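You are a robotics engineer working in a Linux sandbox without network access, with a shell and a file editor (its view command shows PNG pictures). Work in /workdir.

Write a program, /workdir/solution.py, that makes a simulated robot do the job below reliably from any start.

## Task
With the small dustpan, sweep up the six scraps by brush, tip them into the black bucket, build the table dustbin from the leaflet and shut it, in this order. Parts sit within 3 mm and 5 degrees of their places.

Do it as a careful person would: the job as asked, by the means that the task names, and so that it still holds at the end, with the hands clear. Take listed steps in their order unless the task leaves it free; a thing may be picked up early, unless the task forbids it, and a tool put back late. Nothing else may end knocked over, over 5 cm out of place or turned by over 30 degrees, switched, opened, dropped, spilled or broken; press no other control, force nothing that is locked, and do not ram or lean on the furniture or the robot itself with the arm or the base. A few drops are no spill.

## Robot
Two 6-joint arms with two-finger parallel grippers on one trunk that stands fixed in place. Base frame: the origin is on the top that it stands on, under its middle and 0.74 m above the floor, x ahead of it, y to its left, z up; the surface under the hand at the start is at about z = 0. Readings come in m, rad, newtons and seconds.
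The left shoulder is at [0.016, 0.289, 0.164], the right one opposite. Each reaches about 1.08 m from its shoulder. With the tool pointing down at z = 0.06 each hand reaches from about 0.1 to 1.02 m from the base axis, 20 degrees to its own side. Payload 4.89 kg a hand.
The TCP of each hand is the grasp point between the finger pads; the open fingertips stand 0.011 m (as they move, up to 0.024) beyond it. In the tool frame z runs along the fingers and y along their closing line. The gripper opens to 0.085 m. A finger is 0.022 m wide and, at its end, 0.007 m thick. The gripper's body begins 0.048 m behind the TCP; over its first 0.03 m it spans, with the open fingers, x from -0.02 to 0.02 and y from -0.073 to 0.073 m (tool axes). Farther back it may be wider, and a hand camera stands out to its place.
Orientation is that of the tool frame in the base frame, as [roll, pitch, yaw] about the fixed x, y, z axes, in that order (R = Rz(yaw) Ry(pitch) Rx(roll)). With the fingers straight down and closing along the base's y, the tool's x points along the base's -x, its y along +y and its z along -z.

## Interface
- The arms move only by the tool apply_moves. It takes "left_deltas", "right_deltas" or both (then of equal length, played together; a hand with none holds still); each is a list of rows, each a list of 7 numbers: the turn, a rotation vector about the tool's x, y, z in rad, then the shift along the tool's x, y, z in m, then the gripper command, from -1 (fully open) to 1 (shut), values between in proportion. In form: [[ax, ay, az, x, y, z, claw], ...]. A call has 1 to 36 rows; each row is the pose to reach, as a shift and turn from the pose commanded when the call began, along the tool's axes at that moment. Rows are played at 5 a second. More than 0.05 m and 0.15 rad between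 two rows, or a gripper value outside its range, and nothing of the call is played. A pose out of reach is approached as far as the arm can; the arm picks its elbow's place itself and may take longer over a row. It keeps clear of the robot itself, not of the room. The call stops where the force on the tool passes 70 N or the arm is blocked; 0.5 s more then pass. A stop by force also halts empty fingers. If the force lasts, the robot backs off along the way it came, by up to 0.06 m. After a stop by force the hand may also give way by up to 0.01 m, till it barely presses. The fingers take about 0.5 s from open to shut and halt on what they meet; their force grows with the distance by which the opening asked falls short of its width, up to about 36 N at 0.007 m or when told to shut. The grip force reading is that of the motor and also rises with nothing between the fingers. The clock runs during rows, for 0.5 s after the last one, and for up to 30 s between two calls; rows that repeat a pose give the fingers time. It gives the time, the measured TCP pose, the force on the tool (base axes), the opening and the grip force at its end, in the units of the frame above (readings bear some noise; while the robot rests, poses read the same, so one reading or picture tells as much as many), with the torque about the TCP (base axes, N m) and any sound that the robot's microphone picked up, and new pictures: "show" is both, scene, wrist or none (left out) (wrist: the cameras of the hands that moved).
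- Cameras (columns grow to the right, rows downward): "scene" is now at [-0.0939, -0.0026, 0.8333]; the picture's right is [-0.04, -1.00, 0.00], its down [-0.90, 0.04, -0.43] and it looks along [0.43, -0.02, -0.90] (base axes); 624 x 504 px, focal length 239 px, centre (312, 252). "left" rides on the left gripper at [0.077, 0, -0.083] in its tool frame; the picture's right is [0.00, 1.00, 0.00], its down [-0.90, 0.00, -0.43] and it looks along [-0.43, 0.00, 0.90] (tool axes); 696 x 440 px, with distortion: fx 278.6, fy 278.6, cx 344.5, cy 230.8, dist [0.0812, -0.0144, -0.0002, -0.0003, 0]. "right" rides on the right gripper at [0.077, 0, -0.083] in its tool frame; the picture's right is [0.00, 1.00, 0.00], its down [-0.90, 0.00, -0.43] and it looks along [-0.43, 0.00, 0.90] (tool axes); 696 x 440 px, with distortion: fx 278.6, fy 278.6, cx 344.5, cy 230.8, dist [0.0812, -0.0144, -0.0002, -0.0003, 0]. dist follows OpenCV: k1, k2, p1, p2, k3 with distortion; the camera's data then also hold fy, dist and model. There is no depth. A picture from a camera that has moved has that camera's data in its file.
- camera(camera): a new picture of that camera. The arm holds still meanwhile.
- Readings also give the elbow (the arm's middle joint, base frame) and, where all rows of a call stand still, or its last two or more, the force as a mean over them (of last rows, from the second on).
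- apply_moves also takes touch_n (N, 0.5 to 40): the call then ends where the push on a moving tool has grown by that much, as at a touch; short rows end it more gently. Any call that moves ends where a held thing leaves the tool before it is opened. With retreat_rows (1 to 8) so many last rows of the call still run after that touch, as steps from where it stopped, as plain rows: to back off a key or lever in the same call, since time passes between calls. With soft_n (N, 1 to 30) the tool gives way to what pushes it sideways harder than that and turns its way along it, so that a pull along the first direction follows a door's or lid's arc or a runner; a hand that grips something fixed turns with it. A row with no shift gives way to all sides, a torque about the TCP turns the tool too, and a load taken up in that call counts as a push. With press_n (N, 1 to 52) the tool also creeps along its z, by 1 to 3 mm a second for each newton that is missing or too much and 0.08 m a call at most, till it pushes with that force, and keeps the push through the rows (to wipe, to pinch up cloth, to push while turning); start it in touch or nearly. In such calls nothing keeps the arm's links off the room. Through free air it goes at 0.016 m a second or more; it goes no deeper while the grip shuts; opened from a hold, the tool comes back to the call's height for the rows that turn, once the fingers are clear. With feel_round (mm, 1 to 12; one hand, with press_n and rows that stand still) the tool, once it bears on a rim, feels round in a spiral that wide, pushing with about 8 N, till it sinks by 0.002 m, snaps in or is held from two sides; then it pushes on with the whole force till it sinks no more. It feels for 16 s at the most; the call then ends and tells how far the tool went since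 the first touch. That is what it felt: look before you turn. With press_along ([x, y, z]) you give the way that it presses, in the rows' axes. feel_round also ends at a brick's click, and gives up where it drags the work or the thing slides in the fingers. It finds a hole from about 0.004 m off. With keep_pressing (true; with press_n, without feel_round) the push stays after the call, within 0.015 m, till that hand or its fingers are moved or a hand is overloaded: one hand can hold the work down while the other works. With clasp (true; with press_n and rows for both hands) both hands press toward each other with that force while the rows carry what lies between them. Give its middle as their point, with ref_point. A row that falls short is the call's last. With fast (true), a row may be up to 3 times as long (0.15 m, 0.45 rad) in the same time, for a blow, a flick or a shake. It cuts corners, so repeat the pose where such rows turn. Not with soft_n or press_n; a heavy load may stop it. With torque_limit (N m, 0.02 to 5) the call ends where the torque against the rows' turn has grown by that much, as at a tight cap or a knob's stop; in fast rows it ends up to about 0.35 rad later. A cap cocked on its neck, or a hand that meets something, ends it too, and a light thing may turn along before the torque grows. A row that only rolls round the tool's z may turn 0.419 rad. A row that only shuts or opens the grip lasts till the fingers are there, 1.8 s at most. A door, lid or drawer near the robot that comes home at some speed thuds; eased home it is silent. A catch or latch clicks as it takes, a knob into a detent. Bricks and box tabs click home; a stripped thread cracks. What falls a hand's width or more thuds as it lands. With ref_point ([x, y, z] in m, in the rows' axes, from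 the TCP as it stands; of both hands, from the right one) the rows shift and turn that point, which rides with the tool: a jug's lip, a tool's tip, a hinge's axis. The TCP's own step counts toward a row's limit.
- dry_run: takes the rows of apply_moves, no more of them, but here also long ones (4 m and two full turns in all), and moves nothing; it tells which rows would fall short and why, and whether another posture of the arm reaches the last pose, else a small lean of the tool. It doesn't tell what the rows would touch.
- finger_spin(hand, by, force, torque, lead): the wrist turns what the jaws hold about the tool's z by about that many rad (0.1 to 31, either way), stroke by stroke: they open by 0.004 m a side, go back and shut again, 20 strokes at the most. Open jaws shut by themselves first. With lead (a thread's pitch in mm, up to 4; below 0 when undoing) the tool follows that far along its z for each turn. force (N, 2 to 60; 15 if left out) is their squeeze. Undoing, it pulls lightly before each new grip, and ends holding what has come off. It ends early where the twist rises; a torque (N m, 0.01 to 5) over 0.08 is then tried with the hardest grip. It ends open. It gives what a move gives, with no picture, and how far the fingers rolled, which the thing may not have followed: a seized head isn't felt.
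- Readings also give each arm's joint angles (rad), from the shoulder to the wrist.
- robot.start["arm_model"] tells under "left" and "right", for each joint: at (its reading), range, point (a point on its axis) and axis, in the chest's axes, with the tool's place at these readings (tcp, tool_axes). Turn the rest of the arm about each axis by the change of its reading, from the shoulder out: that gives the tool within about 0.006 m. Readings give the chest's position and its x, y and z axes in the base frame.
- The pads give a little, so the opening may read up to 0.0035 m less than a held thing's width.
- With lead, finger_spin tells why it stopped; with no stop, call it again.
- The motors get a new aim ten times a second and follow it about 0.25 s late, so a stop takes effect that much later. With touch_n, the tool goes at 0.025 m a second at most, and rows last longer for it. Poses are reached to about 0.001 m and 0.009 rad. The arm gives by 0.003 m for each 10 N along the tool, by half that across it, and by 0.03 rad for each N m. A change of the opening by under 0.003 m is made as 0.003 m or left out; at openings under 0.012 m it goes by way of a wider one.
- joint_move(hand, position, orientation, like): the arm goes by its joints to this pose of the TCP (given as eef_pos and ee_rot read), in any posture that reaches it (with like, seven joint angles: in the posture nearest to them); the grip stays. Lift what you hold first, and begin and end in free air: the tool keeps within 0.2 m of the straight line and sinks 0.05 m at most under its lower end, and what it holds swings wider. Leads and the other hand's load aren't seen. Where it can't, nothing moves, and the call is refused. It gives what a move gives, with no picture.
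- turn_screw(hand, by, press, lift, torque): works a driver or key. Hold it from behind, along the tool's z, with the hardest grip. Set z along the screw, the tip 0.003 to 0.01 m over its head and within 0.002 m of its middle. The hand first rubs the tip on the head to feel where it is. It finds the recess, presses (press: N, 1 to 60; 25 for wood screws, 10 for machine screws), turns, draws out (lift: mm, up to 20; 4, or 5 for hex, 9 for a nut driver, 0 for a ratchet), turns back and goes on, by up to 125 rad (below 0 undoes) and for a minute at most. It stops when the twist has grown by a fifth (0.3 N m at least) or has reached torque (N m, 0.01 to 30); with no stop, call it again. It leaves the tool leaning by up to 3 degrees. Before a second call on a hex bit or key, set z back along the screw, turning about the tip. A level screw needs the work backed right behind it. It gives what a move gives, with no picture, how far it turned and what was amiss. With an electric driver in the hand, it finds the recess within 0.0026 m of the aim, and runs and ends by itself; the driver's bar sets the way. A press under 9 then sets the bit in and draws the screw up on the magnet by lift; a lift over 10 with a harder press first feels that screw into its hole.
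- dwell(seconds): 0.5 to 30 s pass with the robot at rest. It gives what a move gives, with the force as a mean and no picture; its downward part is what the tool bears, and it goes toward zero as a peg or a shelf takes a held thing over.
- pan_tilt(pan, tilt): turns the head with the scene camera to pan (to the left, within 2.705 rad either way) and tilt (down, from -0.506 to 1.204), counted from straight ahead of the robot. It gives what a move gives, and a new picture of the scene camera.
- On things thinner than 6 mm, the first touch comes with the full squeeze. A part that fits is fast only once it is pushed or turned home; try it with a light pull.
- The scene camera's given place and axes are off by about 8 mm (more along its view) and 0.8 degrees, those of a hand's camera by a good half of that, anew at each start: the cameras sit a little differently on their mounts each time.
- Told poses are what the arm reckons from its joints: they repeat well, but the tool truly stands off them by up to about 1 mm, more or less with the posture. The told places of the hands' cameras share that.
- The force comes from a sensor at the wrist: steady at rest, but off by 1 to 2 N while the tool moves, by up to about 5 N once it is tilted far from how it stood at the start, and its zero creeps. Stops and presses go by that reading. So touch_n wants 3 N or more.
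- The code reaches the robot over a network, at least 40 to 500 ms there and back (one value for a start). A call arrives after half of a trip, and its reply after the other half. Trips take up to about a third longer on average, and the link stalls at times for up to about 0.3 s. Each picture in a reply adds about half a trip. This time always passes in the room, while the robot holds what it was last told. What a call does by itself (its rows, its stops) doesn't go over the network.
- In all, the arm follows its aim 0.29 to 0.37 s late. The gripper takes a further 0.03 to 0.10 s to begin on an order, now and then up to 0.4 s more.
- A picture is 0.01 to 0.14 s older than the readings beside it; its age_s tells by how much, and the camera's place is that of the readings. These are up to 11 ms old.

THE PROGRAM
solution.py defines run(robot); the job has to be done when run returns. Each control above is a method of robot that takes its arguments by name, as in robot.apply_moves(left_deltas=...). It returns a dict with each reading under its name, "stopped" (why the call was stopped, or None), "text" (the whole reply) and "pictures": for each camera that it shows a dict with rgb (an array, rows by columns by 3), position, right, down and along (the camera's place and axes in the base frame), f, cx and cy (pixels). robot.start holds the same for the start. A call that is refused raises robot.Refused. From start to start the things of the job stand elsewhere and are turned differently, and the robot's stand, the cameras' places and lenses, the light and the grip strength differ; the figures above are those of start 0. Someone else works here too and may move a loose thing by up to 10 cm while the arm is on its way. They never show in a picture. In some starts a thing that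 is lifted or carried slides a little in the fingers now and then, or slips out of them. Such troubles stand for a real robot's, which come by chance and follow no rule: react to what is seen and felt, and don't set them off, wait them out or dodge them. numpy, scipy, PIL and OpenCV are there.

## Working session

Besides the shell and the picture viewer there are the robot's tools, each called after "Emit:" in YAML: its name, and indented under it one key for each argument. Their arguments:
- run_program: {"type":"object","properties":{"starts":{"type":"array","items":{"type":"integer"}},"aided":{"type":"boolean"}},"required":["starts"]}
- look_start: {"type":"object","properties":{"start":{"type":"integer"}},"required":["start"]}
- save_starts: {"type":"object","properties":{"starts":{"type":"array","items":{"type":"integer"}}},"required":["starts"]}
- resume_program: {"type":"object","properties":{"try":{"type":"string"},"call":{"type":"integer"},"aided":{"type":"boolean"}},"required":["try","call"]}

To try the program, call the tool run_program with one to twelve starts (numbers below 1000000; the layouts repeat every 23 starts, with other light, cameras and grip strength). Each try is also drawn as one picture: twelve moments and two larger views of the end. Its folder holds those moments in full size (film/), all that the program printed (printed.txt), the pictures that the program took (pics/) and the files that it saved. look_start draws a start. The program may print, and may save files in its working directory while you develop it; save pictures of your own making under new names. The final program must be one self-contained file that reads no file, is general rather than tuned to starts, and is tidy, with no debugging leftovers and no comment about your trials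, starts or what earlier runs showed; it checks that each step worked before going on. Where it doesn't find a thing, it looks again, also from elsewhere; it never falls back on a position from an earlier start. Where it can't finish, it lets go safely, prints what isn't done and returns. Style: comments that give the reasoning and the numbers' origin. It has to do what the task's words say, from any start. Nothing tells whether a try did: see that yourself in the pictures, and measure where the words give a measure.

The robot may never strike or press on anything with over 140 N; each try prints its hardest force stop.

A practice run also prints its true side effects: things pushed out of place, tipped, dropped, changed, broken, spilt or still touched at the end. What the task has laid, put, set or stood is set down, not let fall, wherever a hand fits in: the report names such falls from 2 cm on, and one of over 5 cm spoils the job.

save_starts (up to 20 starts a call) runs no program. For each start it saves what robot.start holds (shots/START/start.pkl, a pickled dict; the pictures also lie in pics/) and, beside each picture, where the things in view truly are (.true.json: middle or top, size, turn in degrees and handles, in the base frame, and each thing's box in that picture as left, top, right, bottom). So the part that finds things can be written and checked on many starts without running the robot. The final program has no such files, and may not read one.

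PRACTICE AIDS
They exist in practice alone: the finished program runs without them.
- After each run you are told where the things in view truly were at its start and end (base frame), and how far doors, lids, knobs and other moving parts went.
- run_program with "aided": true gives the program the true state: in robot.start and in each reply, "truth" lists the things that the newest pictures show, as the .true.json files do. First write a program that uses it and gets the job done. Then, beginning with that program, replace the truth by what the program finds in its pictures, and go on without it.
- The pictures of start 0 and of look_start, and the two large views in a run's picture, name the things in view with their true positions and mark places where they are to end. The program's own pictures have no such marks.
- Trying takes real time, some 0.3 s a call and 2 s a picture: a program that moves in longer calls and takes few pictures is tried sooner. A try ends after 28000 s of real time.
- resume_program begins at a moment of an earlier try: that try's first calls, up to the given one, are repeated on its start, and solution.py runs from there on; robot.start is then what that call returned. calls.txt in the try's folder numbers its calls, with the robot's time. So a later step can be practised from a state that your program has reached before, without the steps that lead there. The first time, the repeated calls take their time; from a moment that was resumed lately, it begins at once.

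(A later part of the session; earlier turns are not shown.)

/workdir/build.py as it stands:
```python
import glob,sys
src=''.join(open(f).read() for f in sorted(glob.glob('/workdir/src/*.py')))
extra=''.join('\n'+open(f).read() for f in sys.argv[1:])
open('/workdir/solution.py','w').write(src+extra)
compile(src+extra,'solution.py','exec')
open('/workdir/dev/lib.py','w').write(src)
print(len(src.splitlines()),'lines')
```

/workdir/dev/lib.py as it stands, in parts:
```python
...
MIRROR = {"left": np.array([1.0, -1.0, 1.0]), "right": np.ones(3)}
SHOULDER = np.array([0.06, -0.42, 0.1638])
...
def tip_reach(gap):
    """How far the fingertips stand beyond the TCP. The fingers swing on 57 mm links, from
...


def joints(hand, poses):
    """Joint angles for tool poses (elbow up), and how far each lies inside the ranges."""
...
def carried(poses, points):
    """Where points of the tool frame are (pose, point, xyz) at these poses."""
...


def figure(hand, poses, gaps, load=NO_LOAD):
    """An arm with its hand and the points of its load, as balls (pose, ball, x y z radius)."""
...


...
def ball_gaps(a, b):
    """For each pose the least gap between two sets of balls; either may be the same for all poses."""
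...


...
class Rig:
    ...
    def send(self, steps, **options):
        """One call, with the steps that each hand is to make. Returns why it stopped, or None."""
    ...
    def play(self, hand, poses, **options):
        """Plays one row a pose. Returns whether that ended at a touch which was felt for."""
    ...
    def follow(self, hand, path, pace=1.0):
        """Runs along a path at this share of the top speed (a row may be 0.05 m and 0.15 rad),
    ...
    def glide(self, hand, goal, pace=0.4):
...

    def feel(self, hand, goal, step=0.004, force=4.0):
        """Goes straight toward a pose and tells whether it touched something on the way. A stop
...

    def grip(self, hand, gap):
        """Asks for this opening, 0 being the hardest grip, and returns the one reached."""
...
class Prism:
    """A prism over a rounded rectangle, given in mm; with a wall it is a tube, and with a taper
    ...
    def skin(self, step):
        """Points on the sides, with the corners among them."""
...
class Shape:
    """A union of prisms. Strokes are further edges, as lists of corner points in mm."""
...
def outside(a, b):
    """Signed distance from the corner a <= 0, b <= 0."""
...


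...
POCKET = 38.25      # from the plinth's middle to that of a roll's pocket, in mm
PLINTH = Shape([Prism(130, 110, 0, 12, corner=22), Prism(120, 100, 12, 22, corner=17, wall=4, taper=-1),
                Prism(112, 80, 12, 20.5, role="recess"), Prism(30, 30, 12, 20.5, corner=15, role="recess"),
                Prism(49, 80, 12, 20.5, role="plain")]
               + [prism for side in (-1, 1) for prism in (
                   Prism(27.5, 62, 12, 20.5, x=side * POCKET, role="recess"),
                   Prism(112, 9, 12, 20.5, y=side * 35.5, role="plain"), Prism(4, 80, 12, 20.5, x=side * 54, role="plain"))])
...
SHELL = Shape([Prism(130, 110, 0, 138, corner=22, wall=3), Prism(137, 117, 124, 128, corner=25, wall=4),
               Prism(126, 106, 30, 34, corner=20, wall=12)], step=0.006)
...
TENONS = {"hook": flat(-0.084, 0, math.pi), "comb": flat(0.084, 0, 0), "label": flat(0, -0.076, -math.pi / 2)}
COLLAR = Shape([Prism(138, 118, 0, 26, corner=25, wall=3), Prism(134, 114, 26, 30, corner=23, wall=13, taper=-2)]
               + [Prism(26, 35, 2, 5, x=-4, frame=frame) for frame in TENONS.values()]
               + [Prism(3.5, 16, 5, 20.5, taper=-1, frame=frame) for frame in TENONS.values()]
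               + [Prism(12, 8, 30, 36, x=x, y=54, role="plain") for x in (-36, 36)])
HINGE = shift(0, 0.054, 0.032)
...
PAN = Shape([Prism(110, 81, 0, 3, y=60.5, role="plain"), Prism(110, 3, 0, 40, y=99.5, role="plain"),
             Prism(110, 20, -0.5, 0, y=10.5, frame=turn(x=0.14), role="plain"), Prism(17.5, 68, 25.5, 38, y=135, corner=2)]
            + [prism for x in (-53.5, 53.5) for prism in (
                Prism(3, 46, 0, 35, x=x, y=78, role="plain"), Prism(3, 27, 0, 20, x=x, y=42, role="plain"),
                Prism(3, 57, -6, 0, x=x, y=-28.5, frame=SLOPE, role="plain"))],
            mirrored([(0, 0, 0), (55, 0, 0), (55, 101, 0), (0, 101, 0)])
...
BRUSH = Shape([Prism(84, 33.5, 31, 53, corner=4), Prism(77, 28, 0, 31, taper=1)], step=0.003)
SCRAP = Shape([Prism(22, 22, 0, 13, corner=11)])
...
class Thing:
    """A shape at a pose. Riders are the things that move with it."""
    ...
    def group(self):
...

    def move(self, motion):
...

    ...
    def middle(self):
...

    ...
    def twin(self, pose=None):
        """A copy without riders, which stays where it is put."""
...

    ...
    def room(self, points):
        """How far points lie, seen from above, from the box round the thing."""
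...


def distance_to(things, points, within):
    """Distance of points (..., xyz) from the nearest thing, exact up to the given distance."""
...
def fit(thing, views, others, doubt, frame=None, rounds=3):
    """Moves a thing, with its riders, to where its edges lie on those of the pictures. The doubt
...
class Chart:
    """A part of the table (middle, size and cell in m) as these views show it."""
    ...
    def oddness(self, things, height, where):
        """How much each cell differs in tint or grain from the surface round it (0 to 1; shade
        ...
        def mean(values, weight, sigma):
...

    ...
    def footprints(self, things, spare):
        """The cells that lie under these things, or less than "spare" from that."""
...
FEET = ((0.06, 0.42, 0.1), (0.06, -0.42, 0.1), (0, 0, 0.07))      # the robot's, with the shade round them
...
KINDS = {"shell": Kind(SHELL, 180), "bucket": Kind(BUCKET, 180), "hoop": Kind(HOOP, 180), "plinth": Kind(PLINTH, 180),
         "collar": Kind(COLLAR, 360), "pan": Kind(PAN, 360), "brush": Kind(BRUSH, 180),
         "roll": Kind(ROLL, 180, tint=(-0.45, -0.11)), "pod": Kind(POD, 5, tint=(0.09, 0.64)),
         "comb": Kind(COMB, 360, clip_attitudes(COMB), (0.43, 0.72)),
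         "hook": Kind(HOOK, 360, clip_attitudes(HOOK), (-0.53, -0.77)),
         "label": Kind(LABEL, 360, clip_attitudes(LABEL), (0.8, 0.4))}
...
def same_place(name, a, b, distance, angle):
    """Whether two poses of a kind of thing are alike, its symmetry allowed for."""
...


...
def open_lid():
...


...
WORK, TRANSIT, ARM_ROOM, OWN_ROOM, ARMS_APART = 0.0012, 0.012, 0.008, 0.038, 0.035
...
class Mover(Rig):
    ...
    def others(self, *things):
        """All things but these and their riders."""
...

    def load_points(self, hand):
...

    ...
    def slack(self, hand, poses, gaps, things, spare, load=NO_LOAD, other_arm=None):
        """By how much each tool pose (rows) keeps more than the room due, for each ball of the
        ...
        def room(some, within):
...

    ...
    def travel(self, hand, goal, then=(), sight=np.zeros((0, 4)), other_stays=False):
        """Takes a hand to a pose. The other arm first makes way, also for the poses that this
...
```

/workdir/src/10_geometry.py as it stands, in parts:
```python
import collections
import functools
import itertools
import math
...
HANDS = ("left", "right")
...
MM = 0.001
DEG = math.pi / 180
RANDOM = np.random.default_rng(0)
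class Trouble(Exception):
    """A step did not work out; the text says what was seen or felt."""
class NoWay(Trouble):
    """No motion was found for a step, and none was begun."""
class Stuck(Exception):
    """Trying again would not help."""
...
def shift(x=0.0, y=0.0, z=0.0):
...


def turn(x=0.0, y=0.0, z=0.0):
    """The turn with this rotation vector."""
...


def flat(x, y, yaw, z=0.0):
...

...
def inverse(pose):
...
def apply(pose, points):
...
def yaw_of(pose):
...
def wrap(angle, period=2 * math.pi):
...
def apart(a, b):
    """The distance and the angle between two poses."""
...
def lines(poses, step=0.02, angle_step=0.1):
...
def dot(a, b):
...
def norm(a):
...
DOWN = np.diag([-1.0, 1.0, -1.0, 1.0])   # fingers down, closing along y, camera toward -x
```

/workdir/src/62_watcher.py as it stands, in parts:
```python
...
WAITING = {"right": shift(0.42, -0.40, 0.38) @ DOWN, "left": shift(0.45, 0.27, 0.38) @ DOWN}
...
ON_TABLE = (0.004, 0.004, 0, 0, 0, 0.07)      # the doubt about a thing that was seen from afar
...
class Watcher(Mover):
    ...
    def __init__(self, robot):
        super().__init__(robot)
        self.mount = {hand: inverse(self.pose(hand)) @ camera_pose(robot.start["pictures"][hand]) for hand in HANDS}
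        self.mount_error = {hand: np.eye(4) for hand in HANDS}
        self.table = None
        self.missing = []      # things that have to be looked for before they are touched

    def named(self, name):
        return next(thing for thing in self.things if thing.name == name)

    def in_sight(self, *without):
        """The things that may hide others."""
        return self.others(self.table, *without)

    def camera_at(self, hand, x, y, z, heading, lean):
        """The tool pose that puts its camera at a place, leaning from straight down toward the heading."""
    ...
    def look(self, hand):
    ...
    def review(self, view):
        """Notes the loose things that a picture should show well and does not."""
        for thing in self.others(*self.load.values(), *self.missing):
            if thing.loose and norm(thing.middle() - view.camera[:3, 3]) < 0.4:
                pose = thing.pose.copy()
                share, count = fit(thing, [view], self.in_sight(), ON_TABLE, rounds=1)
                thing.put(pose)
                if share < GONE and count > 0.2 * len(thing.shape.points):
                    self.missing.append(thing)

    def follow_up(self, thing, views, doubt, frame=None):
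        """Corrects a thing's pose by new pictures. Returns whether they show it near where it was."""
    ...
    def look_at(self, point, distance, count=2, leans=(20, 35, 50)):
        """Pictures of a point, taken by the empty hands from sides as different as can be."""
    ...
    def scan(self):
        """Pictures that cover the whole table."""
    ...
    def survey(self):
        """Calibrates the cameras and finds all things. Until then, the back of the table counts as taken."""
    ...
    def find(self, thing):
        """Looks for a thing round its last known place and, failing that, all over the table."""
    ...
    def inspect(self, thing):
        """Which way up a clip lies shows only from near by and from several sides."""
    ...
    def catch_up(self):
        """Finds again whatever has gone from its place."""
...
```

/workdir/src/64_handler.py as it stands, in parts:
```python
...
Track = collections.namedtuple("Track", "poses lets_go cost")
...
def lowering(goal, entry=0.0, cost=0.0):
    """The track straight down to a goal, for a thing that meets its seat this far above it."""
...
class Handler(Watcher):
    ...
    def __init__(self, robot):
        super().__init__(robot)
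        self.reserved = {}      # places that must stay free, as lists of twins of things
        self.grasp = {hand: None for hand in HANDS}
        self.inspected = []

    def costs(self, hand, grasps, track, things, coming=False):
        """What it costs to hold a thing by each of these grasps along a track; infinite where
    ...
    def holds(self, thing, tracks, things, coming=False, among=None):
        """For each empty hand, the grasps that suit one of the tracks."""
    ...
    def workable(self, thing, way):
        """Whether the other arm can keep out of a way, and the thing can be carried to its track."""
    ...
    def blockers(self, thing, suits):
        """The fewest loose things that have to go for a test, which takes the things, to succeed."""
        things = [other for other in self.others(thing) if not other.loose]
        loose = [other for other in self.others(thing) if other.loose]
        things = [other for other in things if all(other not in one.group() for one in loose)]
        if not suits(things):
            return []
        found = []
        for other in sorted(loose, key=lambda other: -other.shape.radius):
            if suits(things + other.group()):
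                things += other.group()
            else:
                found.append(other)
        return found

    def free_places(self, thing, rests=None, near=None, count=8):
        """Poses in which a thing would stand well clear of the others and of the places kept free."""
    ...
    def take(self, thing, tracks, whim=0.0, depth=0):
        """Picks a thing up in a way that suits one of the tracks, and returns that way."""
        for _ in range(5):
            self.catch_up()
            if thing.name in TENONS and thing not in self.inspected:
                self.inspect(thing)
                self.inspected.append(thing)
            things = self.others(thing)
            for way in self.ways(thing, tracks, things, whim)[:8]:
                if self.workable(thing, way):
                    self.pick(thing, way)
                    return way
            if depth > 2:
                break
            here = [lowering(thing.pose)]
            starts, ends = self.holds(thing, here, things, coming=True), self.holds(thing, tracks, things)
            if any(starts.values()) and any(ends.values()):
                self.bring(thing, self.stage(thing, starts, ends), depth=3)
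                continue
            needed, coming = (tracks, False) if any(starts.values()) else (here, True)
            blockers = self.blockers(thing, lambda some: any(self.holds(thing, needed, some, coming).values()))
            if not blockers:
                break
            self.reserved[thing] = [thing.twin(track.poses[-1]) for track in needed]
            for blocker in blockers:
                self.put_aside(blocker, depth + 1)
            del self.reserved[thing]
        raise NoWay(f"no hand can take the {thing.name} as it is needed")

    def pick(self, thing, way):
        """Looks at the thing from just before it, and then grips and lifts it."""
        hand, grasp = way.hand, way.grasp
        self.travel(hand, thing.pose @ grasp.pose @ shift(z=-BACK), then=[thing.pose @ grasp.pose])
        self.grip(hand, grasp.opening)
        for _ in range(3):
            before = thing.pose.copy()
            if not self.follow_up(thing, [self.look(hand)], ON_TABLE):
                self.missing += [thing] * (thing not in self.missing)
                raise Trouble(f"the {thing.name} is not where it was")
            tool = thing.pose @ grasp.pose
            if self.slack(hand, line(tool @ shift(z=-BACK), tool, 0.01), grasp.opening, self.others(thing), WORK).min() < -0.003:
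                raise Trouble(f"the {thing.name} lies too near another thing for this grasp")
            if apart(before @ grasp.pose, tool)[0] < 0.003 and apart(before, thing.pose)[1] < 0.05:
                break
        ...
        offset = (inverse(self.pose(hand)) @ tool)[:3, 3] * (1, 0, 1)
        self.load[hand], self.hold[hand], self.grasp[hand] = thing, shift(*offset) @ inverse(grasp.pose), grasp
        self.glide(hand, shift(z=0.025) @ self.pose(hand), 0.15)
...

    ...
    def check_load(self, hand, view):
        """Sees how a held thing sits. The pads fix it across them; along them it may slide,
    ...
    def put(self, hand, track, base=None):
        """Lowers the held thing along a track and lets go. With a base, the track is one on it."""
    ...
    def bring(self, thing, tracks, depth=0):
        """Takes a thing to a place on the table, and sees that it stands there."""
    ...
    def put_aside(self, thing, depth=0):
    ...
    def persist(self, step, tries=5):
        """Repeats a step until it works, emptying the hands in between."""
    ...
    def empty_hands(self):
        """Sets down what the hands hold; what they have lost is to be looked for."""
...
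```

```bash
cd /workdir && cat > src/70_sweep.py <<'E'
# ---------------------------------------------------------------------------------------
# Sweeping. The pan stands on the table before the scraps. Strokes are given in the pan's
# frame, as rows of x, y and heading of the brush; heading 0 leads straight into the pan.
# ---------------------------------------------------------------------------------------

SCRAP_RADIUS = 0.009
BRISTLES = np.array([0.0385, 0.014])      # half their width and depth
MOUTH, DEEPEST = -0.03, 0.042             # where the brush runs straight from, and where it stops


def strokes_from(starts, headings):
    """Strokes that curve from these starts to the pan's mouth and then run straight in."""
    mouth, t = np.array([0, MOUTH]), np.linspace(0, 1, 40)[:, None, None]
    starts = np.minimum(starts, (np.inf, MOUTH - 0.015))
    handle = 0.4 * norm(mouth - starts)[:, None]
    second, third = starts + handle * np.column_stack([-np.sin(headings), np.cos(headings)]), mouth - handle * (0, 1)
    curve = (1 - t) ** 3 * starts + 3 * t * (1 - t) ** 2 * second + 3 * t * t * (1 - t) * third + t ** 3 * mouth
    places = np.concatenate([curve, np.linspace(mouth, (0, DEEPEST), 19)[1:, None] + 0 * starts])
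    way = np.gradient(places, axis=0)
    return np.dstack([places, np.arctan2(-way[..., 0], way[..., 1])]).transpose(1, 0, 2)


def bearing_of(scraps):
    """The heading that pushes scraps toward the pan's mouth."""
    return np.arctan2(scraps[:, 0], np.maximum(-scraps[:, 1], 0.02))


def strokes_for(scraps, turned=1.0, back=0.04, aside=0.0):
    """A stroke for each scrap, which begins so far behind it."""
    headings = bearing_of(scraps) * turned
    sine, cosine = np.sin(headings), np.cos(headings)
    return strokes_from(scraps + np.column_stack([back * sine + aside * cosine, aside * sine - back * cosine]), headings)


def brush_poses(pan, stroke):
    """The bristles pass 2 mm over the table, and rise with the 3 mm of the pan's ramp."""
    return np.array([pan @ flat(x, y, heading, np.interp(y, (-0.02, 0.005), (0.002, 0.005))) for x, y, heading in stroke])


def beside_brush(spots, rows):
    """Where spots (stroke, spot, xy) lie across and along the brush, and those two directions."""
    side = np.column_stack([np.cos(rows[:, 2]), np.sin(rows[:, 2])])[:, None]
    ahead = side[..., ::-1] * (-1, 1)
    return dot(spots - rows[:, None, :2], side), dot(spots - rows[:, None, :2], ahead), side, ahead


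def brushed(spots, strokes):
    """Where scraps (stroke, scrap, xy) end up, if they are discs that the brush and each other push."""
    for rows in strokes.transpose(1, 0, 2):
        across, along, side, ahead = beside_brush(spots, rows)
        forward, sideways = BRISTLES[1] + SCRAP_RADIUS - along, BRISTLES[0] + SCRAP_RADIUS - np.abs(across)
        met = (forward > 0) & (along > -BRISTLES[1]) & (sideways > 0)
        glancing = sideways < 0.8 * SCRAP_RADIUS
        spots = spots + (met * ~glancing * forward)[..., None] * ahead + (met * glancing * sideways * np.sign(across))[..., None] * side
        between = spots[:, :, None] - spots[:, None]
        spots = spots + (between * (np.maximum(2 * SCRAP_RADIUS / (norm(between) + 1e-6) - 1, 0) / 2)[..., None]).sum(2)
    return spots


def work_left(spots):
    """About how many more strokes' worth each scrap is. One that is wider of the middle than
    0.046 m at the lip fouls the pan's wall, and one beside the pan is lost for this round."""
    x, y = np.abs(spots[..., 0]), spots[..., 1]
    wide = np.maximum(x - 0.025 - 0.6 * np.maximum(MOUTH - y, 0), 0)
    return np.where((y > 0.03) & (x < 0.046), 0, 1 + 30 * np.minimum(wide, 0.05) + 2 * ((y > -0.012) & (x > 0.046)))


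class Sweeper(Handler):
    """Sweeps the scraps into the pan and tips them into the bucket."""

    def scraps(self):
        return [thing for thing in self.things if thing.name == "scrap"]

    def litter(self, views, middle, size, least):
        return Chart(views, middle, size, 0.002).litter(self.table, self.in_sight(*self.scraps()), least)

    def look_for_scraps(self, spot, count=2):
        """Looks closely at the table round a spot, and notes the scraps that lie there now."""
        views = self.look_at(spot, 0.27, count, (15, 30, 45))
        if not views:
            raise NoWay("no camera can see the scraps")
        found = [place for place in self.litter(views, spot[:2], 0.4, 0.6) if norm(place - spot) < 0.17]
        self.things = self.others(*[scrap for scrap in self.scraps() if norm(scrap.pose[:3, 3] - spot) < 0.17])
        self.things += [Thing("scrap", SCRAP, shift(*place)) for place in found]

    def find_scraps(self, views):
        """Whatever looks like a scrap in pictures of the whole table gets a closer look."""
        self.things = self.others(*self.scraps())
        suspects = np.array(self.litter(views, self.table.pose[:2, 3], (0.78, 1.28), 0.55)).reshape(-1, 3)
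        for _ in range(6):
            if len(suspects):
                spot = suspects[norm(suspects - suspects[0]) < 0.14].mean(0)
                self.look_for_scraps(spot, 3)
                suspects = suspects[norm(suspects - spot) > 0.14]

    def plan_sweep(self, heap):
        """Where to stand the pan for a heap of scraps: its pose, the brush's tracks and the loose
        things that are in the way of either."""
        pan, brush = self.named("pan"), self.named("brush")
        things, plans = self.others(pan, brush, *self.scraps()), []
        for heading, gap, aside in itertools.product(np.arange(0, 360, 15) * DEG, (0.035, 0.06), (0, -0.02, 0.02)):
            spots = apply(turn(z=-heading), heap)
            pose = turn(z=heading) @ shift((spots[:, 0].min() + spots[:, 0].max()) / 2 + aside, spots[:, 1].max() + gap)
            spots = apply(inverse(pose), heap)[:, :2]
            keys = brush_poses(pose, strokes_for(spots)[:, :40:13].reshape(-1, 3))
            under = apply(pose, PAN.skin)
            swept = np.concatenate([under, carried(keys, BRUSH.skin[::3]).reshape(-1, 3)])
            met = [thing for thing in things if distance_to([thing], swept, 0.02).min() < 0.008]
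            on_table = (np.abs(apply(inverse(self.table.pose), under)[:, :2]) < (0.39, 0.64)).all()
            clear = distance_to([brush] + self.scraps(), under, 0.02).min() > 0.008 and all(
                norm(swept[:, :2] - (x, y)).min() > radius for x, y, radius in FEET)
            if on_table and clear and all(thing.loose for thing in met):
                cost = 0.5 * work_left(spots).sum() + np.abs(bearing_of(spots)).max() + sum(0.4 + 8 * thing.shape.radius for thing in met)
                plans.append((cost, pose, list(keys) + [brush_poses(pose, [(0, DEEPEST, 0)])[0]], met))
        best = (np.inf,)
        for cost, pose, keys, met in sorted(plans, key=lambda plan: plan[0]):
            if cost >= best[0]:
                break
            rest = [thing for thing in things if thing not in self.group_of(met)]
            tracks = [Track([key @ turn(z=flip) for key in keys], False, 0) for flip in (0, math.pi)]
            for thing, use, beside in ((pan, [lowering(pose)], brush), (brush, tracks, pan.twin(pose))):
                # Without a direct way, a tool has to be set down in between, or something cleared away.
                ways = self.ways(thing, use, rest + [beside]) if cost < best[0] else []
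                cost += ways[0].cost if ways else 3 if cost < best[0] and any(self.holds(thing, use, rest + [beside]).values()) else np.inf
            best = min(best, (cost, pose, tracks, met), key=lambda plan: plan[0])
        if np.isinf(best[0]):
            raise NoWay("there is no place from which to sweep the scraps up")
        return best[1:]

    def tipping(self, bucket):
        """The tracks that tip the pan over a long wall of a bucket at this pose. The lip, 110 mm
        wide, stays 7 mm over the mouth of 112 by 92 mm, and a little short of its middle."""
        return [Track([bucket @ flat(0, 0, flip, 0.121 + height) @ shift(y=0.01) @ turn(x=angle * DEG) for angle, height in
                       ((-8, 0.035), (0, 0.004), (15, 0), (30, 0), (45, 0), (60, 0), (72, 0))], False, 0) for flip in (0, math.pi)]

    def ready_bucket(self):
        """Moves the bucket if the pan cannot be tipped into it where it stands."""
        pan, bucket = self.named("pan"), self.named("bucket")

        def served(pose):
            things = self.others(pan, bucket) + [bucket.twin(pose)]
            tracks = [track for track in self.tipping(pose)
                      if distance_to(things[:-1], carried(np.array(track.poses), PAN.skin), 0.03).min() > 0.01]
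            return any(self.workable(pan, way) for way in self.ways(pan, tracks, things)[:3])

        if not served(bucket.pose):
            places = itertools.islice(filter(served, self.free_places(bucket, near=np.array([0.35, 0.1, 0]))), 6)
            tracks = [lowering(pose, cost=i / 20) for i, pose in enumerate(places)]
            if not tracks:
                raise NoWay("there is no place for the bucket at which the pan could be tipped")
            self.bring(bucket, tracks)

    def stroke(self, hand, flip):
        """Makes the stroke that promises to leave the least work. Returns whether there was one."""
        pan, brush = self.named("pan"), self.load[hand]
        spots = apply(inverse(pan.pose), [scrap.pose[:3, 3] for scrap in self.scraps()])[:, :2]
        near = spots[(norm(spots) < 0.3) & (spots[:, 1] < 0.01)]
        if not len(near):
            return False
        count = 500
        strokes = strokes_for(near[RANDOM.integers(len(near), size=count)], *RANDOM.uniform((0, 0.032, -0.028), (1.8, 0.06, 0.028), (count, 3)).T)
        # The brush must come down beside the scraps, for it flicks away one that it lands on.
        across, along = beside_brush(spots[None], strokes[:, 0])[:2]
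        strokes = strokes[outside(np.abs(across) - BRISTLES[0], np.abs(along) - BRISTLES[1]).min(1) > SCRAP_RADIUS + 0.007]
        # The scraps' places are known to some 3 mm, so each stroke is tried on several guesses.
        left = np.mean([work_left(brushed(spots + RANDOM.normal(0, 0.003, spots.shape) + 0 * strokes[:, :1, :2], strokes)).sum(1)
                        for _ in range(4)], 0)
        cost = left + 0.25 * np.abs(np.diff(strokes[..., 2])).sum(1)
        things, load = self.others(brush, *self.scraps()), self.load_points(hand)
        for i in [i for i in np.argsort(cost) if left[i] < work_left(spots).sum() - 0.3][:80]:
            tools = brush_poses(pan.pose, strokes[i]) @ turn(z=flip) @ inverse(self.hold[hand])
            before = np.concatenate([[shift(z=0.035) @ tools[0]], tools[:40:3]])
            if (self.slack(hand, tools[::3], self.gap(hand), things, WORK).min() > 0
                    and distance_to(things, carried(before, load), 0.02).min() > 0.005):
                self.travel(hand, before[0], then=tools[::8])
                self.check_load(hand, self.look(hand))
                tools = brush_poses(pan.pose, strokes[i]) @ turn(z=flip) @ inverse(self.hold[hand])
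                self.glide(hand, tools[0], 0.2)
                self.follow(hand, tools[1:], 0.2)
                # Backing off first frees the bristles, so that they lift no scrap.
                self.glide(hand, pan.pose @ shift(0, -0.012, 0.002) @ inverse(pan.pose) @ tools[-1], 0.15)
                self.glide(hand, shift(z=0.06) @ self.pose(hand), 0.3)
                return True
        return False

    def brush_in(self, tracks, whim):
        """Strokes and looks in turn, for as long as that gets scraps into the pan."""
        pan, brush = self.named("pan"), self.named("brush")
        way = self.take(brush, tracks, whim)
        flip = math.pi * (way.track is tracks[1])
        for _ in range(10):
            self.look_for_scraps(apply(pan.pose, (0, -0.08, 0)), 2, pan)
            if not self.scraps() or not self.stroke(way.hand, flip):
                break
        self.put_back(brush)

    def tip(self, whim):
        pan, bucket = self.named("pan"), self.named("bucket")
        way = self.take(pan, self.tipping(bucket.pose), whim)
        hand, poses = way.hand, np.array(way.track.poses)
        self.travel(hand, poses[0] @ inverse(self.hold[hand]), then=poses @ inverse(self.hold[hand]))
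        view, before = self.look(hand), bucket.pose.copy()
        self.check_load(hand, view)
        if not self.follow_up(bucket, [view], ON_TABLE):
            self.lose(bucket)
            raise Trouble("the bucket is not where it was")
        tools = bucket.pose @ inverse(before) @ poses @ inverse(self.hold[hand])
        self.follow(hand, tools[:2], 0.3)
        self.follow(hand, lines(tools[1:]), 0.35)
        # A shake along the pan's floor loosens what still clings.
        shake = shift(*0.008 * poses[-1][:3, 1]) @ tools[-1]
        self.play(hand, [shake, tools[-1]] * 3 + [tools[-1]] * 2)
        self.follow(hand, lines(tools[::-1]), 0.7)
        self.put_back(pan)

    def pan_is_empty(self):
        pan = self.named("pan")
        floor = apply(pan.pose, (0, 0.058, 0))
        views = self.look_at(floor, 0.25, 2, (10, 25))
        self.follow_up(pan, views, ON_TABLE)
        chart = Chart(views, floor[:2], 0.16, 0.002)
        where = (np.abs(apply(inverse(pan.pose), chart.grid)[..., :2] - (0, 0.058)) < (0.046, 0.034)).all(-1)
        return ndimage.gaussian_filter(chart.oddness(self.in_sight(), 0.009, where), 2).max() < 0.55

    def sweep_heap(self, whim):
        """One round: the pan is set before a heap, filled, emptied and put back."""
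        pan, brush = self.named("pan"), self.named("brush")
        self.catch_up()
        spots = np.array([scrap.pose[:3, 3] for scrap in self.scraps()])
        together = norm(spots[:, None] - spots) < 0.16
        pose, tracks, blockers = self.plan_sweep(spots[together[together.sum(1).argmax()]])
        self.reserved["sweeping"] = [pan.twin(pose)] + [brush.twin(key) for key in tracks[0].poses]
        for thing in blockers:
            self.put_aside(thing)
        self.bring(pan, [lowering(pose)])
        self.ready_bucket()
        return tracks

    def sweep(self, views):
        self.find_scraps(views)
        if not self.scraps():
            self.find_scraps(self.scan())
        if not self.scraps():
            raise Stuck("no scraps are to be seen")
        for _ in range(5):
            tracks = self.persist(self.sweep_heap)
            self.persist(functools.partial(self.brush_in, tracks))
            for _ in range(3):
                self.persist(self.tip)
                if self.pan_is_empty():
                    break
            else:
                raise Stuck("something stays in the pan")
            del self.reserved["sweeping"]
            self.find_scraps(self.scan())
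            if not self.scraps():
                return
        raise Stuck(f"{len(self.scraps())} scraps are still on the table")


E
cat > src/80_build.py <<'E'
# ---------------------------------------------------------------------------------------
# Building, in the order of the leaflet. Seats are poses in the plinth's frame, whose -y is
# the bin's front; the heights are those at which the parts come to rest.
# ---------------------------------------------------------------------------------------

FLIPS = (0, math.pi)
FLOOR, LEDGE, SHELL_TOP, COLLAR_FOOT, CLIP_FOOT = 0.012, 0.046, 0.150, 0.140, 0.145
UNCLICKED = 0.001      # how much higher a part rests before it has clicked
COLLAR_TOP = COLLAR_FOOT + 0.03
# The spots on which the two hands press for each click. A part clicks only under a straight
# push, and the clips sit outside the bin's foot, so that the other hand must hold it down.
PRESS = {"shell": [[(side * 0.0635, 0, SHELL_TOP + UNCLICKED) for side in (-1, 1)],
                   [(0, side * 0.0535, SHELL_TOP + UNCLICKED) for side in (-1, 1)]],
         "collar": [[(side * 0.0595, 0, COLLAR_TOP + UNCLICKED) for side in (-1, 1)]],
         "hook": [[(-0.081, 0, CLIP_FOOT + 0.023), (0.0595, 0, COLLAR_TOP)]],
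         "comb": [[(0.081, 0, CLIP_FOOT + 0.023), (-0.0595, 0, COLLAR_TOP)]],
         "label": [[(side * 0.003, -0.074, CLIP_FOOT + 0.023), (side * 0.0595, 0.005, COLLAR_TOP)] for side in (-1, 1)]}
PUSHES = (5, 10, 15, 20, 25, 30)      # N a hand; the task gives 6 to 30 N for push fits


def finished_bin(site):
    """The outside of the finished bin, with its lid open, at this pose of the plinth."""
    collar, lid = Thing("collar", COLLAR, site @ shift(z=COLLAR_FOOT)), open_lid()
    lid.move(collar.pose)
    return [Thing("shell", SHELL, site @ shift(z=FLOOR)), collar, lid] + [
        Thing(name, KINDS[name].shape, site @ shift(z=CLIP_FOOT) @ frame) for name, frame in TENONS.items()]


def lid_strokes(site):
    """Tool paths on which the front edge of the shut fingertips leads the lid down, 95 mm from
    its hinge. They begin behind the open lid and end on the shut one."""
    hinge = site @ shift(z=COLLAR_FOOT) @ HINGE
    spots = [apply(turn(x=-angle), (0, -0.095, 0.001)) + (0, 0.011, 0) for angle in np.linspace(108, 0, 19) * DEG]
    return [np.array([hinge @ shift(*spot) @ turn(y=lean) @ turn(z=side * math.pi / 2) @ DOWN @ shift(z=-tip_reach(0)) for spot in spots])
            for lean in np.array([0, -15, 15]) * DEG for side in (-1, 1)]


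class Builder(Sweeper):
    """Builds the bin and shuts it."""

    def press_poses(self, name, site, things):
        """Poses in which the shut fingertips of both hands bear on a part's spots, or None. The hands
        lean apart by the same angle, so that their pushes cancel but for the downward part."""
        best = (np.inf, None)
        for spots, order, lean in itertools.product(PRESS[name], (1, -1), np.array([12, 18, 25]) * DEG):
            spots, options = apply(site, spots)[::order], []
            for hand, spot, away in zip(HANDS, spots, spots - spots[::-1]):
                leaning = flat(*spot[:2], math.atan2(away[1], away[0]), spot[2]) @ turn(y=lean) @ DOWN
                poses = np.array([leaning @ turn(z=roll) @ shift(z=-tip_reach(0)) for roll in np.arange(4) * math.pi / 2])
                free = np.min([self.slack(hand, poses @ shift(z=-back), 0, things, WORK).min(1) for back in (0.008, 0.04)], 0) > 0
                # Shut, the fingertips are 22 by 14 mm; they bear best with their long side across the lean.
                options.append([(0.3 * (i % 2 == 0) + 0.05 * abs(joints(hand, poses)[0][i, 5]), poses[i], figure(hand, poses[i:i + 1], 0)[0])
                                for i in np.flatnonzero(free)])
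            for left, right in itertools.product(*options):
                gap = ball_gaps(left[2], right[2])
                cost = left[0] + right[0] + 2 * lean + 20 * max(0.07 - gap, 0)
                if gap > ARMS_APART + 0.003 and cost < best[0]:
                    best = (cost, {"left": left[1], "right": right[1]})
        return best[1]

    def lid_stroke(self, site, things):
        """A hand and its path for shutting the lid, or None."""
        for path, hand in itertools.product(lid_strokes(site), HANDS):
            poses = np.concatenate([[shift(z=0.04) @ path[0]], path[:-1], [shift(z=0.05) @ path[-1]]])
            if self.slack(hand, poses, 0, [thing for thing in things if thing.name != "lid"], WORK).min() > 0:
                return hand, path
        return None

    def choose_site(self):
        """A pose for the plinth at which both hands can work on the bin, and the loose things that
        lie too near it. Best is the middle of the table, with the bin's front toward the robot."""
        plinth = self.named("plinth")
        outline = np.concatenate([apply(shift(), PLINTH.footprints[0])])
        sites = [(-0.8, plinth.pose @ turn(z=flip)) for flip in FLIPS] + [
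            (0, flat(x, y, yaw * DEG)) for x in np.arange(0.2, 0.39, 0.02) for y in np.arange(-0.12, 0.13, 0.02) for yaw in (-90, -70, -110)]
        ranked = []
        for cost, site in sites:
            # The parts that go on after the shell must still be within reach beside it.
            near = [thing for thing in self.in_sight(plinth) if thing.room(apply(site, outline)).min()
                    < (0.05 if thing.name in TENONS else 0.008 if thing.name in ("roll", "pod", "lid") else 0.025)]
            near = [thing for thing in near if thing.name != "lid"]
            # The shoulders swing 0.22 m round the arms' columns, at the height of the bin.
            between = all(norm(site[:2, 3] - (SHOULDER * MIRROR[hand])[:2]) > 0.35 for hand in HANDS)
            if between and all(thing.loose for thing in near):
                cost += 4 * norm(site[:2, 3] - (0.29, 0)) + 0.8 * wrap(yaw_of(site) + math.pi / 2) ** 2
                ranked.append((cost + sum(0.6 + 3 * thing.shape.radius for thing in near), site, near))
        for _, site, near in sorted(ranked, key=lambda entry: entry[0])[:60]:
            fixed = [thing for thing in self.things if not thing.loose and thing.name != "lid"]
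            whole = finished_bin(site)
            if self.lid_stroke(site, fixed + whole) and all(
                    self.press_poses(name, site, fixed + (whole[:1] if name == "shell" else whole)) for name in PRESS):
                return site, near
        raise NoWay("there is no place at which both hands can build the bin")

    def lay_plinth(self):
        self.catch_up()
        plinth = self.named("plinth")
        site, near = self.choose_site()
        self.reserved["bin"] = [Thing("site", Shape([Prism(200, 180, 0, 150)]), site)]
        for thing in near:
            self.put_aside(thing)
        if not same_place("plinth", plinth.pose, site, 0.005, 0.1):
            self.bring(plinth, [lowering(site @ turn(z=flip)) for flip in FLIPS])
        plinth.pose = min((plinth.pose @ turn(z=flip) for flip in FLIPS), key=lambda pose: apart(pose, site)[1])
        plinth.loose = False

    def seat(self, thing, seats, entry, shorts=(0,), play=0.003):
        """Puts a part on the bin, at any of its seats, and sees that it lies there. It meets its seat
        at the entry height; where the fingers have no room it is let go one of the shorts above it."""
        plinth = self.named("plinth")

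        def once(whim):
            tracks = [lowering(plinth.pose @ shift(z=short) @ seat, entry - short, 100 * short) for seat in seats for short in shorts]
            way = self.take(thing, tracks, whim)
            seat = seats[[track is way.track for track in tracks].index(True) // len(shorts)]
            self.heard = ""
            self.put(way.hand, way.track, plinth)
            thing.put(plinth.pose @ seat)
            if not self.sits(thing, seat, [self.look(way.hand)], 0.0015, play) and not self.sits(
                    thing, seat, self.look_at(thing.middle(), 0.2, 3), 0.005, play):
                raise Trouble(f"the {thing.name} does not sit in its place")
            if thing.name in PRESS:
                thing.put(plinth.pose @ seat)

        self.persist(once)
        plinth.riders.append(thing)
        thing.loose = False

    def sits(self, thing, seat, views, doubt, play):
        """Whether the pictures show a part within the play (and the task's 5 degrees) of its seat."""
        plinth, tilt = self.named("plinth"), min(doubt / thing.shape.radius, 0.15)
        self.missing = [other for other in self.missing if other is not thing]
        self.follow_up(plinth, views, (0.0015, 0.0015, 0.0005, 0, 0, 0.02))
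        if not self.follow_up(thing, views, (doubt, doubt, doubt, tilt, tilt, tilt)):
            self.lose(thing)
            return False
        return same_place(thing.name, thing.pose, plinth.pose @ seat, play, 5 * DEG)

    def press(self, name):
        """Presses on a part's spots with both hands, harder step by step, until it clicks."""
        poses = self.press_poses(name, self.named("plinth").pose, self.things)
        if not poses:
            raise NoWay(f"the hands have no room to press the {name}")
        first, second = RANDOM.permutation(HANDS)
        for hand in (first, second):
            self.grip(hand, 0)
            self.travel(hand, poses[hand] @ shift(z=-0.04), then=[poses[hand]], other_stays=hand == second)
        for hand in HANDS:
            self.feel(hand, poses[hand] @ shift(z=-0.005), force=3)
        try:
            for push in PUSHES:
                self.send({hand: np.tile(np.eye(4), (8, 1, 1)) for hand in HANDS}, press_n=push)
                if "snap" in self.heard:
                    break
        finally:
            # Both let go together, or the one that stayed might tip the bin.
            self.send({hand: np.array([shift(z=-back) for back in (0.004, 0.012, 0.025, 0.045)]) for hand in HANDS})

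    def click(self, thing):
        def once(_):
            if "snap" not in self.heard:
                self.press(thing.name)
            if "snap" not in self.heard:
                self.follow_up(self.named("plinth"), self.look_at(thing.middle(), 0.25), ON_TABLE)
                raise Trouble(f"the {thing.name} does not click")
        self.persist(once, 3)
        thing.move(shift(z=-UNCLICKED))
        if "pop" in self.heard and thing.name != "shell":
            # A joint below has come apart; a push on the collar shuts both that there are.
            self.heard = ""
            self.press("collar")

    def lay_rolls(self):
        rolls = sorted((thing for thing in self.things if thing.name == "roll"), key=lambda roll: roll.middle()[1])
        places = sorted((-POCKET * MM, POCKET * MM), key=lambda x: apply(self.named("plinth").pose, (x, 0, 0))[1])
        for roll, x in zip(rolls, places):
            self.seat(roll, [flat(x, 0, flip, FLOOR + 0.0125) @ turn(y=rolled) @ shift(z=-0.0125)
                             for flip in FLIPS for rolled in np.array([0, -30, 30]) * DEG], 0.01, (0, 0.004))

    def lay_pod(self):
        self.seat(self.named("pod"), [flat(0, 0, yaw, FLOOR) for yaw in np.arange(0, 360, 30) * DEG], 0.01)

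    def fit_shell(self):
        self.seat(self.named("shell"), [flat(0, 0, flip, FLOOR + UNCLICKED) for flip in FLIPS], 0.01)
        self.click(self.named("shell"))

    def hang_bucket(self):
        # The bucket can slide 3 mm in the shell, but hoop and collar go over it only if it is near the middle.
        self.seat(self.named("bucket"), [flat(0, 0, flip, LEDGE) for flip in FLIPS], SHELL_TOP - LEDGE, play=0.002)

    def lay_hoop(self):
        # The inner finger would meet the bucket's rim, 2 mm below the hoop's top, before the hoop is down.
        self.seat(self.named("hoop"), [flat(0, 0, flip, SHELL_TOP) for flip in FLIPS], 0.01, (0.004, 0.006))

    def fit_collar(self):
        self.seat(self.named("collar"), [shift(z=COLLAR_FOOT + UNCLICKED)], 0.021)
        self.click(self.named("collar"))

    def fit_clip(self, name):
        self.seat(self.named(name), [shift(z=CLIP_FOOT + UNCLICKED) @ TENONS[name]], 0.015, (0.0015, 0.004))
        self.click(self.named(name))

    def shut_lid(self, whim):
        plinth, lid = self.named("plinth"), self.named("lid")
        self.follow_up(plinth, self.look_at(lid.pose[:3, 3], 0.28, 1), (0.003, 0.003, 0.001, 0, 0, 0.03))
        stroke = self.lid_stroke(plinth.pose, self.things)
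        if not stroke:
            raise NoWay("no hand has room to shut the lid")
        hand, path = stroke
        self.grip(hand, 0)
        self.travel(hand, shift(z=0.04) @ path[0], then=path)
        self.feel(hand, path[0])
        self.play(hand, lines(path[:-1], 0.005), touch_n=10)
        self.feel(hand, shift(z=-0.003) @ path[-1], 0.002, 4 + 8 * whim)
        self.glide(hand, shift(z=0.06) @ self.pose(hand))
        # Of all its angles, the lid is taken to stand at the one that suits the pictures best.
        hinge = self.named("collar").pose @ HINGE
        lid.put(hinge)
        views, fits = self.look_at(lid.middle(), 0.25, 2, (50,)), []
        for angle in np.arange(0, 100, 8) * DEG:
            lid.put(hinge @ turn(x=-angle))
            fits.append((fit(lid, views, self.in_sight(), (0.001, 0.001, 0.001, 0.05, 0, 0), hinge)[0], lid.pose.copy()))
        lid.put(max(fits, key=lambda entry: entry[0])[1])
        if apart(lid.pose, hinge)[1] > 4 * DEG:
            raise Trouble("the lid still stands open")


E
cat > src/90_run.py <<'E'
def run(robot):
    job = Builder(robot)
    steps = {"sweep the scraps into the bucket": lambda: job.sweep(job.survey()),
             "lay the plinth": lambda: job.persist(lambda _: job.lay_plinth()),
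             "lay the rolls in": job.lay_rolls,
             "lay the pod in": job.lay_pod,
             "click the shell on": job.fit_shell,
             "hang the bucket in": job.hang_bucket,
             "lay the hoop on": job.lay_hoop,
             "click the collar on": job.fit_collar,
             **{f"click the {name} on": functools.partial(job.fit_clip, name) for name in TENONS},
             "shut the lid": lambda: job.persist(job.shut_lid, 3),
             "put the tools back": job.tidy_up}
    try:
        for what, step in list(steps.items()):
            step()
            del steps[what]
    except (Trouble, Stuck) as trouble:
        print(f"Stopped: {trouble}. Not done: {'; '.join(steps)}.")
    job.stand_clear()
E
python3 - <<'E'
s=open('src/64_handler.py').read()
s=s.replace("self.missing += [thing] * (thing not in self.missing)","self.lose(thing)")
s=s.replace('''        self.inspected = []

''','''        self.homes = {}         # where the tools stood before the robot took them

''')
s=s.replace('''            if thing.name in TENONS and thing not in self.inspected:
                self.inspect(thing)
                self.inspected.append(thing)
''','''            if thing.name in TENONS and thing not in self.inspected:
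                self.inspect(thing)
''')
s=s.replace('''                self.lose(thing)
                self.inspected = [other for other in self.inspected if other is not thing]
''','''                self.lose(thing)

    def put_back(self, tool):
        """Returns a tool to where it stood, if need be by way of another grasp."""
        tracks = [lowering(self.homes[tool] @ turn(z=yaw), cost=abs(yaw)) for yaw in (0, -0.2, 0.2)]
        for hand in HANDS:
            if self.load[hand] is tool:
                if np.isfinite(self.costs(hand, [self.grasp[hand]], tracks[0], self.others(tool))[0]):
                    self.put(hand, tracks[0])
                    if not self.follow_up(tool, [self.look(hand)], ON_TABLE):
                        self.lose(tool)
                self.empty_hands()
        if tool in self.missing or not self.at_home(tool):
            self.bring(tool, tracks)

    def at_home(self, tool):
        """The task allows 5 cm and 30 degrees; half of that counts here."""
        return same_place(tool.name, tool.pose, self.homes[tool], 0.025, 15 * DEG)

    def tidy_up(self):
        for tool in self.homes:
            if not self.at_home(tool):
                self.put_back(tool)

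    def stand_clear(self):
        """Ends with empty hands, well away from the work."""
        with contextlib.suppress(Trouble, Stuck):
            self.empty_hands()
        for hand in HANDS:
            with contextlib.suppress(Trouble):
                self.travel(hand, WAITING[hand])
''')
s=s.replace('''        self.load[hand], self.hold[hand], self.grasp[hand] =''','''        if thing.name in ("pan", "brush") and thing not in self.homes:
            self.homes[thing] = thing.pose.copy()
            self.reserved[thing.name] = [thing.twin()]
        self.load[hand], self.hold[hand], self.grasp[hand] =''')
s=s.replace('''        things = [other for other in self.others(thing) if not other.loose]
        loose = [other for other in self.others(thing) if other.loose]
        things = [other for other in things if all(other not in one.group() for one in loose)]
''','''        loose = [other for other in self.others(thing) if other.loose]
        things = self.others(thing, *loose)
''')
open('src/64_handler.py','w').write(s)
s=open('src/62_watcher.py').read()
s=s.replace('''before they are touched

''','''before they are touched
        self.inspected = []    # clips of which it is known which way up they lie

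    def lose(self, thing):
        if thing not in self.missing:
            self.missing.append(thing)
        if thing in self.inspected:
            self.inspected.remove(thing)

''')
s=s.replace("                    self.missing.append(thing)\n\n    def follow_up","                    self.lose(thing)\n\n    def follow_up")
s=s.replace('''            self.missing.append(thing)
            raise Trouble(f"the {thing.name} is not where it was")
''','''            self.lose(thing)
            raise Trouble(f"the {thing.name} is not where it was")
        self.inspected.append(thing)
''')
open('src/62_watcher.py','w').write(s)
s=open('src/10_geometry.py').read()
s=s.replace("import functools\n","import contextlib\nimport functools\n")
open('src/10_geometry.py','w').write(s)
s=open('src/70_sweep.py').read()
s=s.replace("rest = [thing for thing in things if thing not in self.group_of(met)]","rest = self.others(pan, brush, *self.scraps(), *met)")
s=s.replace('''    def look_for_scraps(self, spot, count=2):
        """Looks closely at the table round a spot, and notes the scraps that lie there now."""
        views = self.look_at(spot, 0.27, count, (15, 30, 45))
        if not views:
            raise NoWay("no camera can see the scraps")
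''','''    def look_for_scraps(self, spot, count, pan=None):
        """Looks closely at the table round a spot, and notes the scraps that lie there now, and
        where the pan stands, which a stroke may have shoved."""
        views = self.look_at(spot, 0.27, count, (15, 30, 45))
        if not views:
            raise NoWay("no camera can see the scraps")
        if pan and not self.follow_up(pan, views, ON_TABLE) and not self.follow_up(pan, views, 3 * np.array(ON_TABLE)):
            self.find(pan)
''')
s=s.replace('''    def sweep_heap(self, whim):
        """One round: the pan is set before a heap, filled, emptied and put back."""''','''    def set_up(self, _):
        """Clears the way to a heap of scraps and sets the pan before it. Returns the brush's tracks."""''')
s=s.replace("self.sweep_heap","self.set_up")
open('src/70_sweep.py','w').write(s)
s=open('src/80_build.py').read()
s=s.replace("        outline = np.concatenate([apply(shift(), PLINTH.footprints[0])])\n","        outline = np.mgrid[-0.065:0.066:0.01, -0.055:0.056:0.01, 0:1].T.reshape(-1, 3)\n")
open('src/80_build.py','w').write(s)
s=open('dev/sv.py').read()
s=s.replace("G85=","CAMERA_LEAN=math.atan2(0.43,0.903)\ndef mount_as_told(): return shift(0.077,0,-0.083)@turn(y=-CAMERA_LEAN)@turn(z=math.pi/2)\nG85=")
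open('dev/sv.py','w').write(s)
E
python3 build.py; cat dev/s3.py
```

```text
2291 lines
from sv import *
ims=[]
for n in map(int,sys.argv[1:]):
    vs,T=views(n); th=world(n); t0=time.time(); tab=th[-1]
    ch=Chart(vs,tab.pose[:2,3],(0.78,1.28),0.002); c,blind=ch.litter(tab,th[:-1]); sc=lambda p:round(float(ch.score[tuple(np.rint((p-ch.grid[0,0])[:2]/ch.cell).astype(int))]),2)
    b=[t for t in th if t.name=='brush'][0].pose[:3,3]+[-0.17,0.09,0]
    print(n,round(time.time()-t0,1),[(sc(p),np.round(p[:2],2).tolist()) if norm(p-b)>0.15 else sc(p) for p in c[:10]],flush=True)
    ims.append(cv2.cvtColor((np.clip(ch.score[::-1,::-1]+0.15*blind[::-1,::-1],0,1)*255).astype('u1'),cv2.COLOR_GRAY2RGB))
mont(ims[:6],3,f'pics/t{sys.argv[1]}.png')
```

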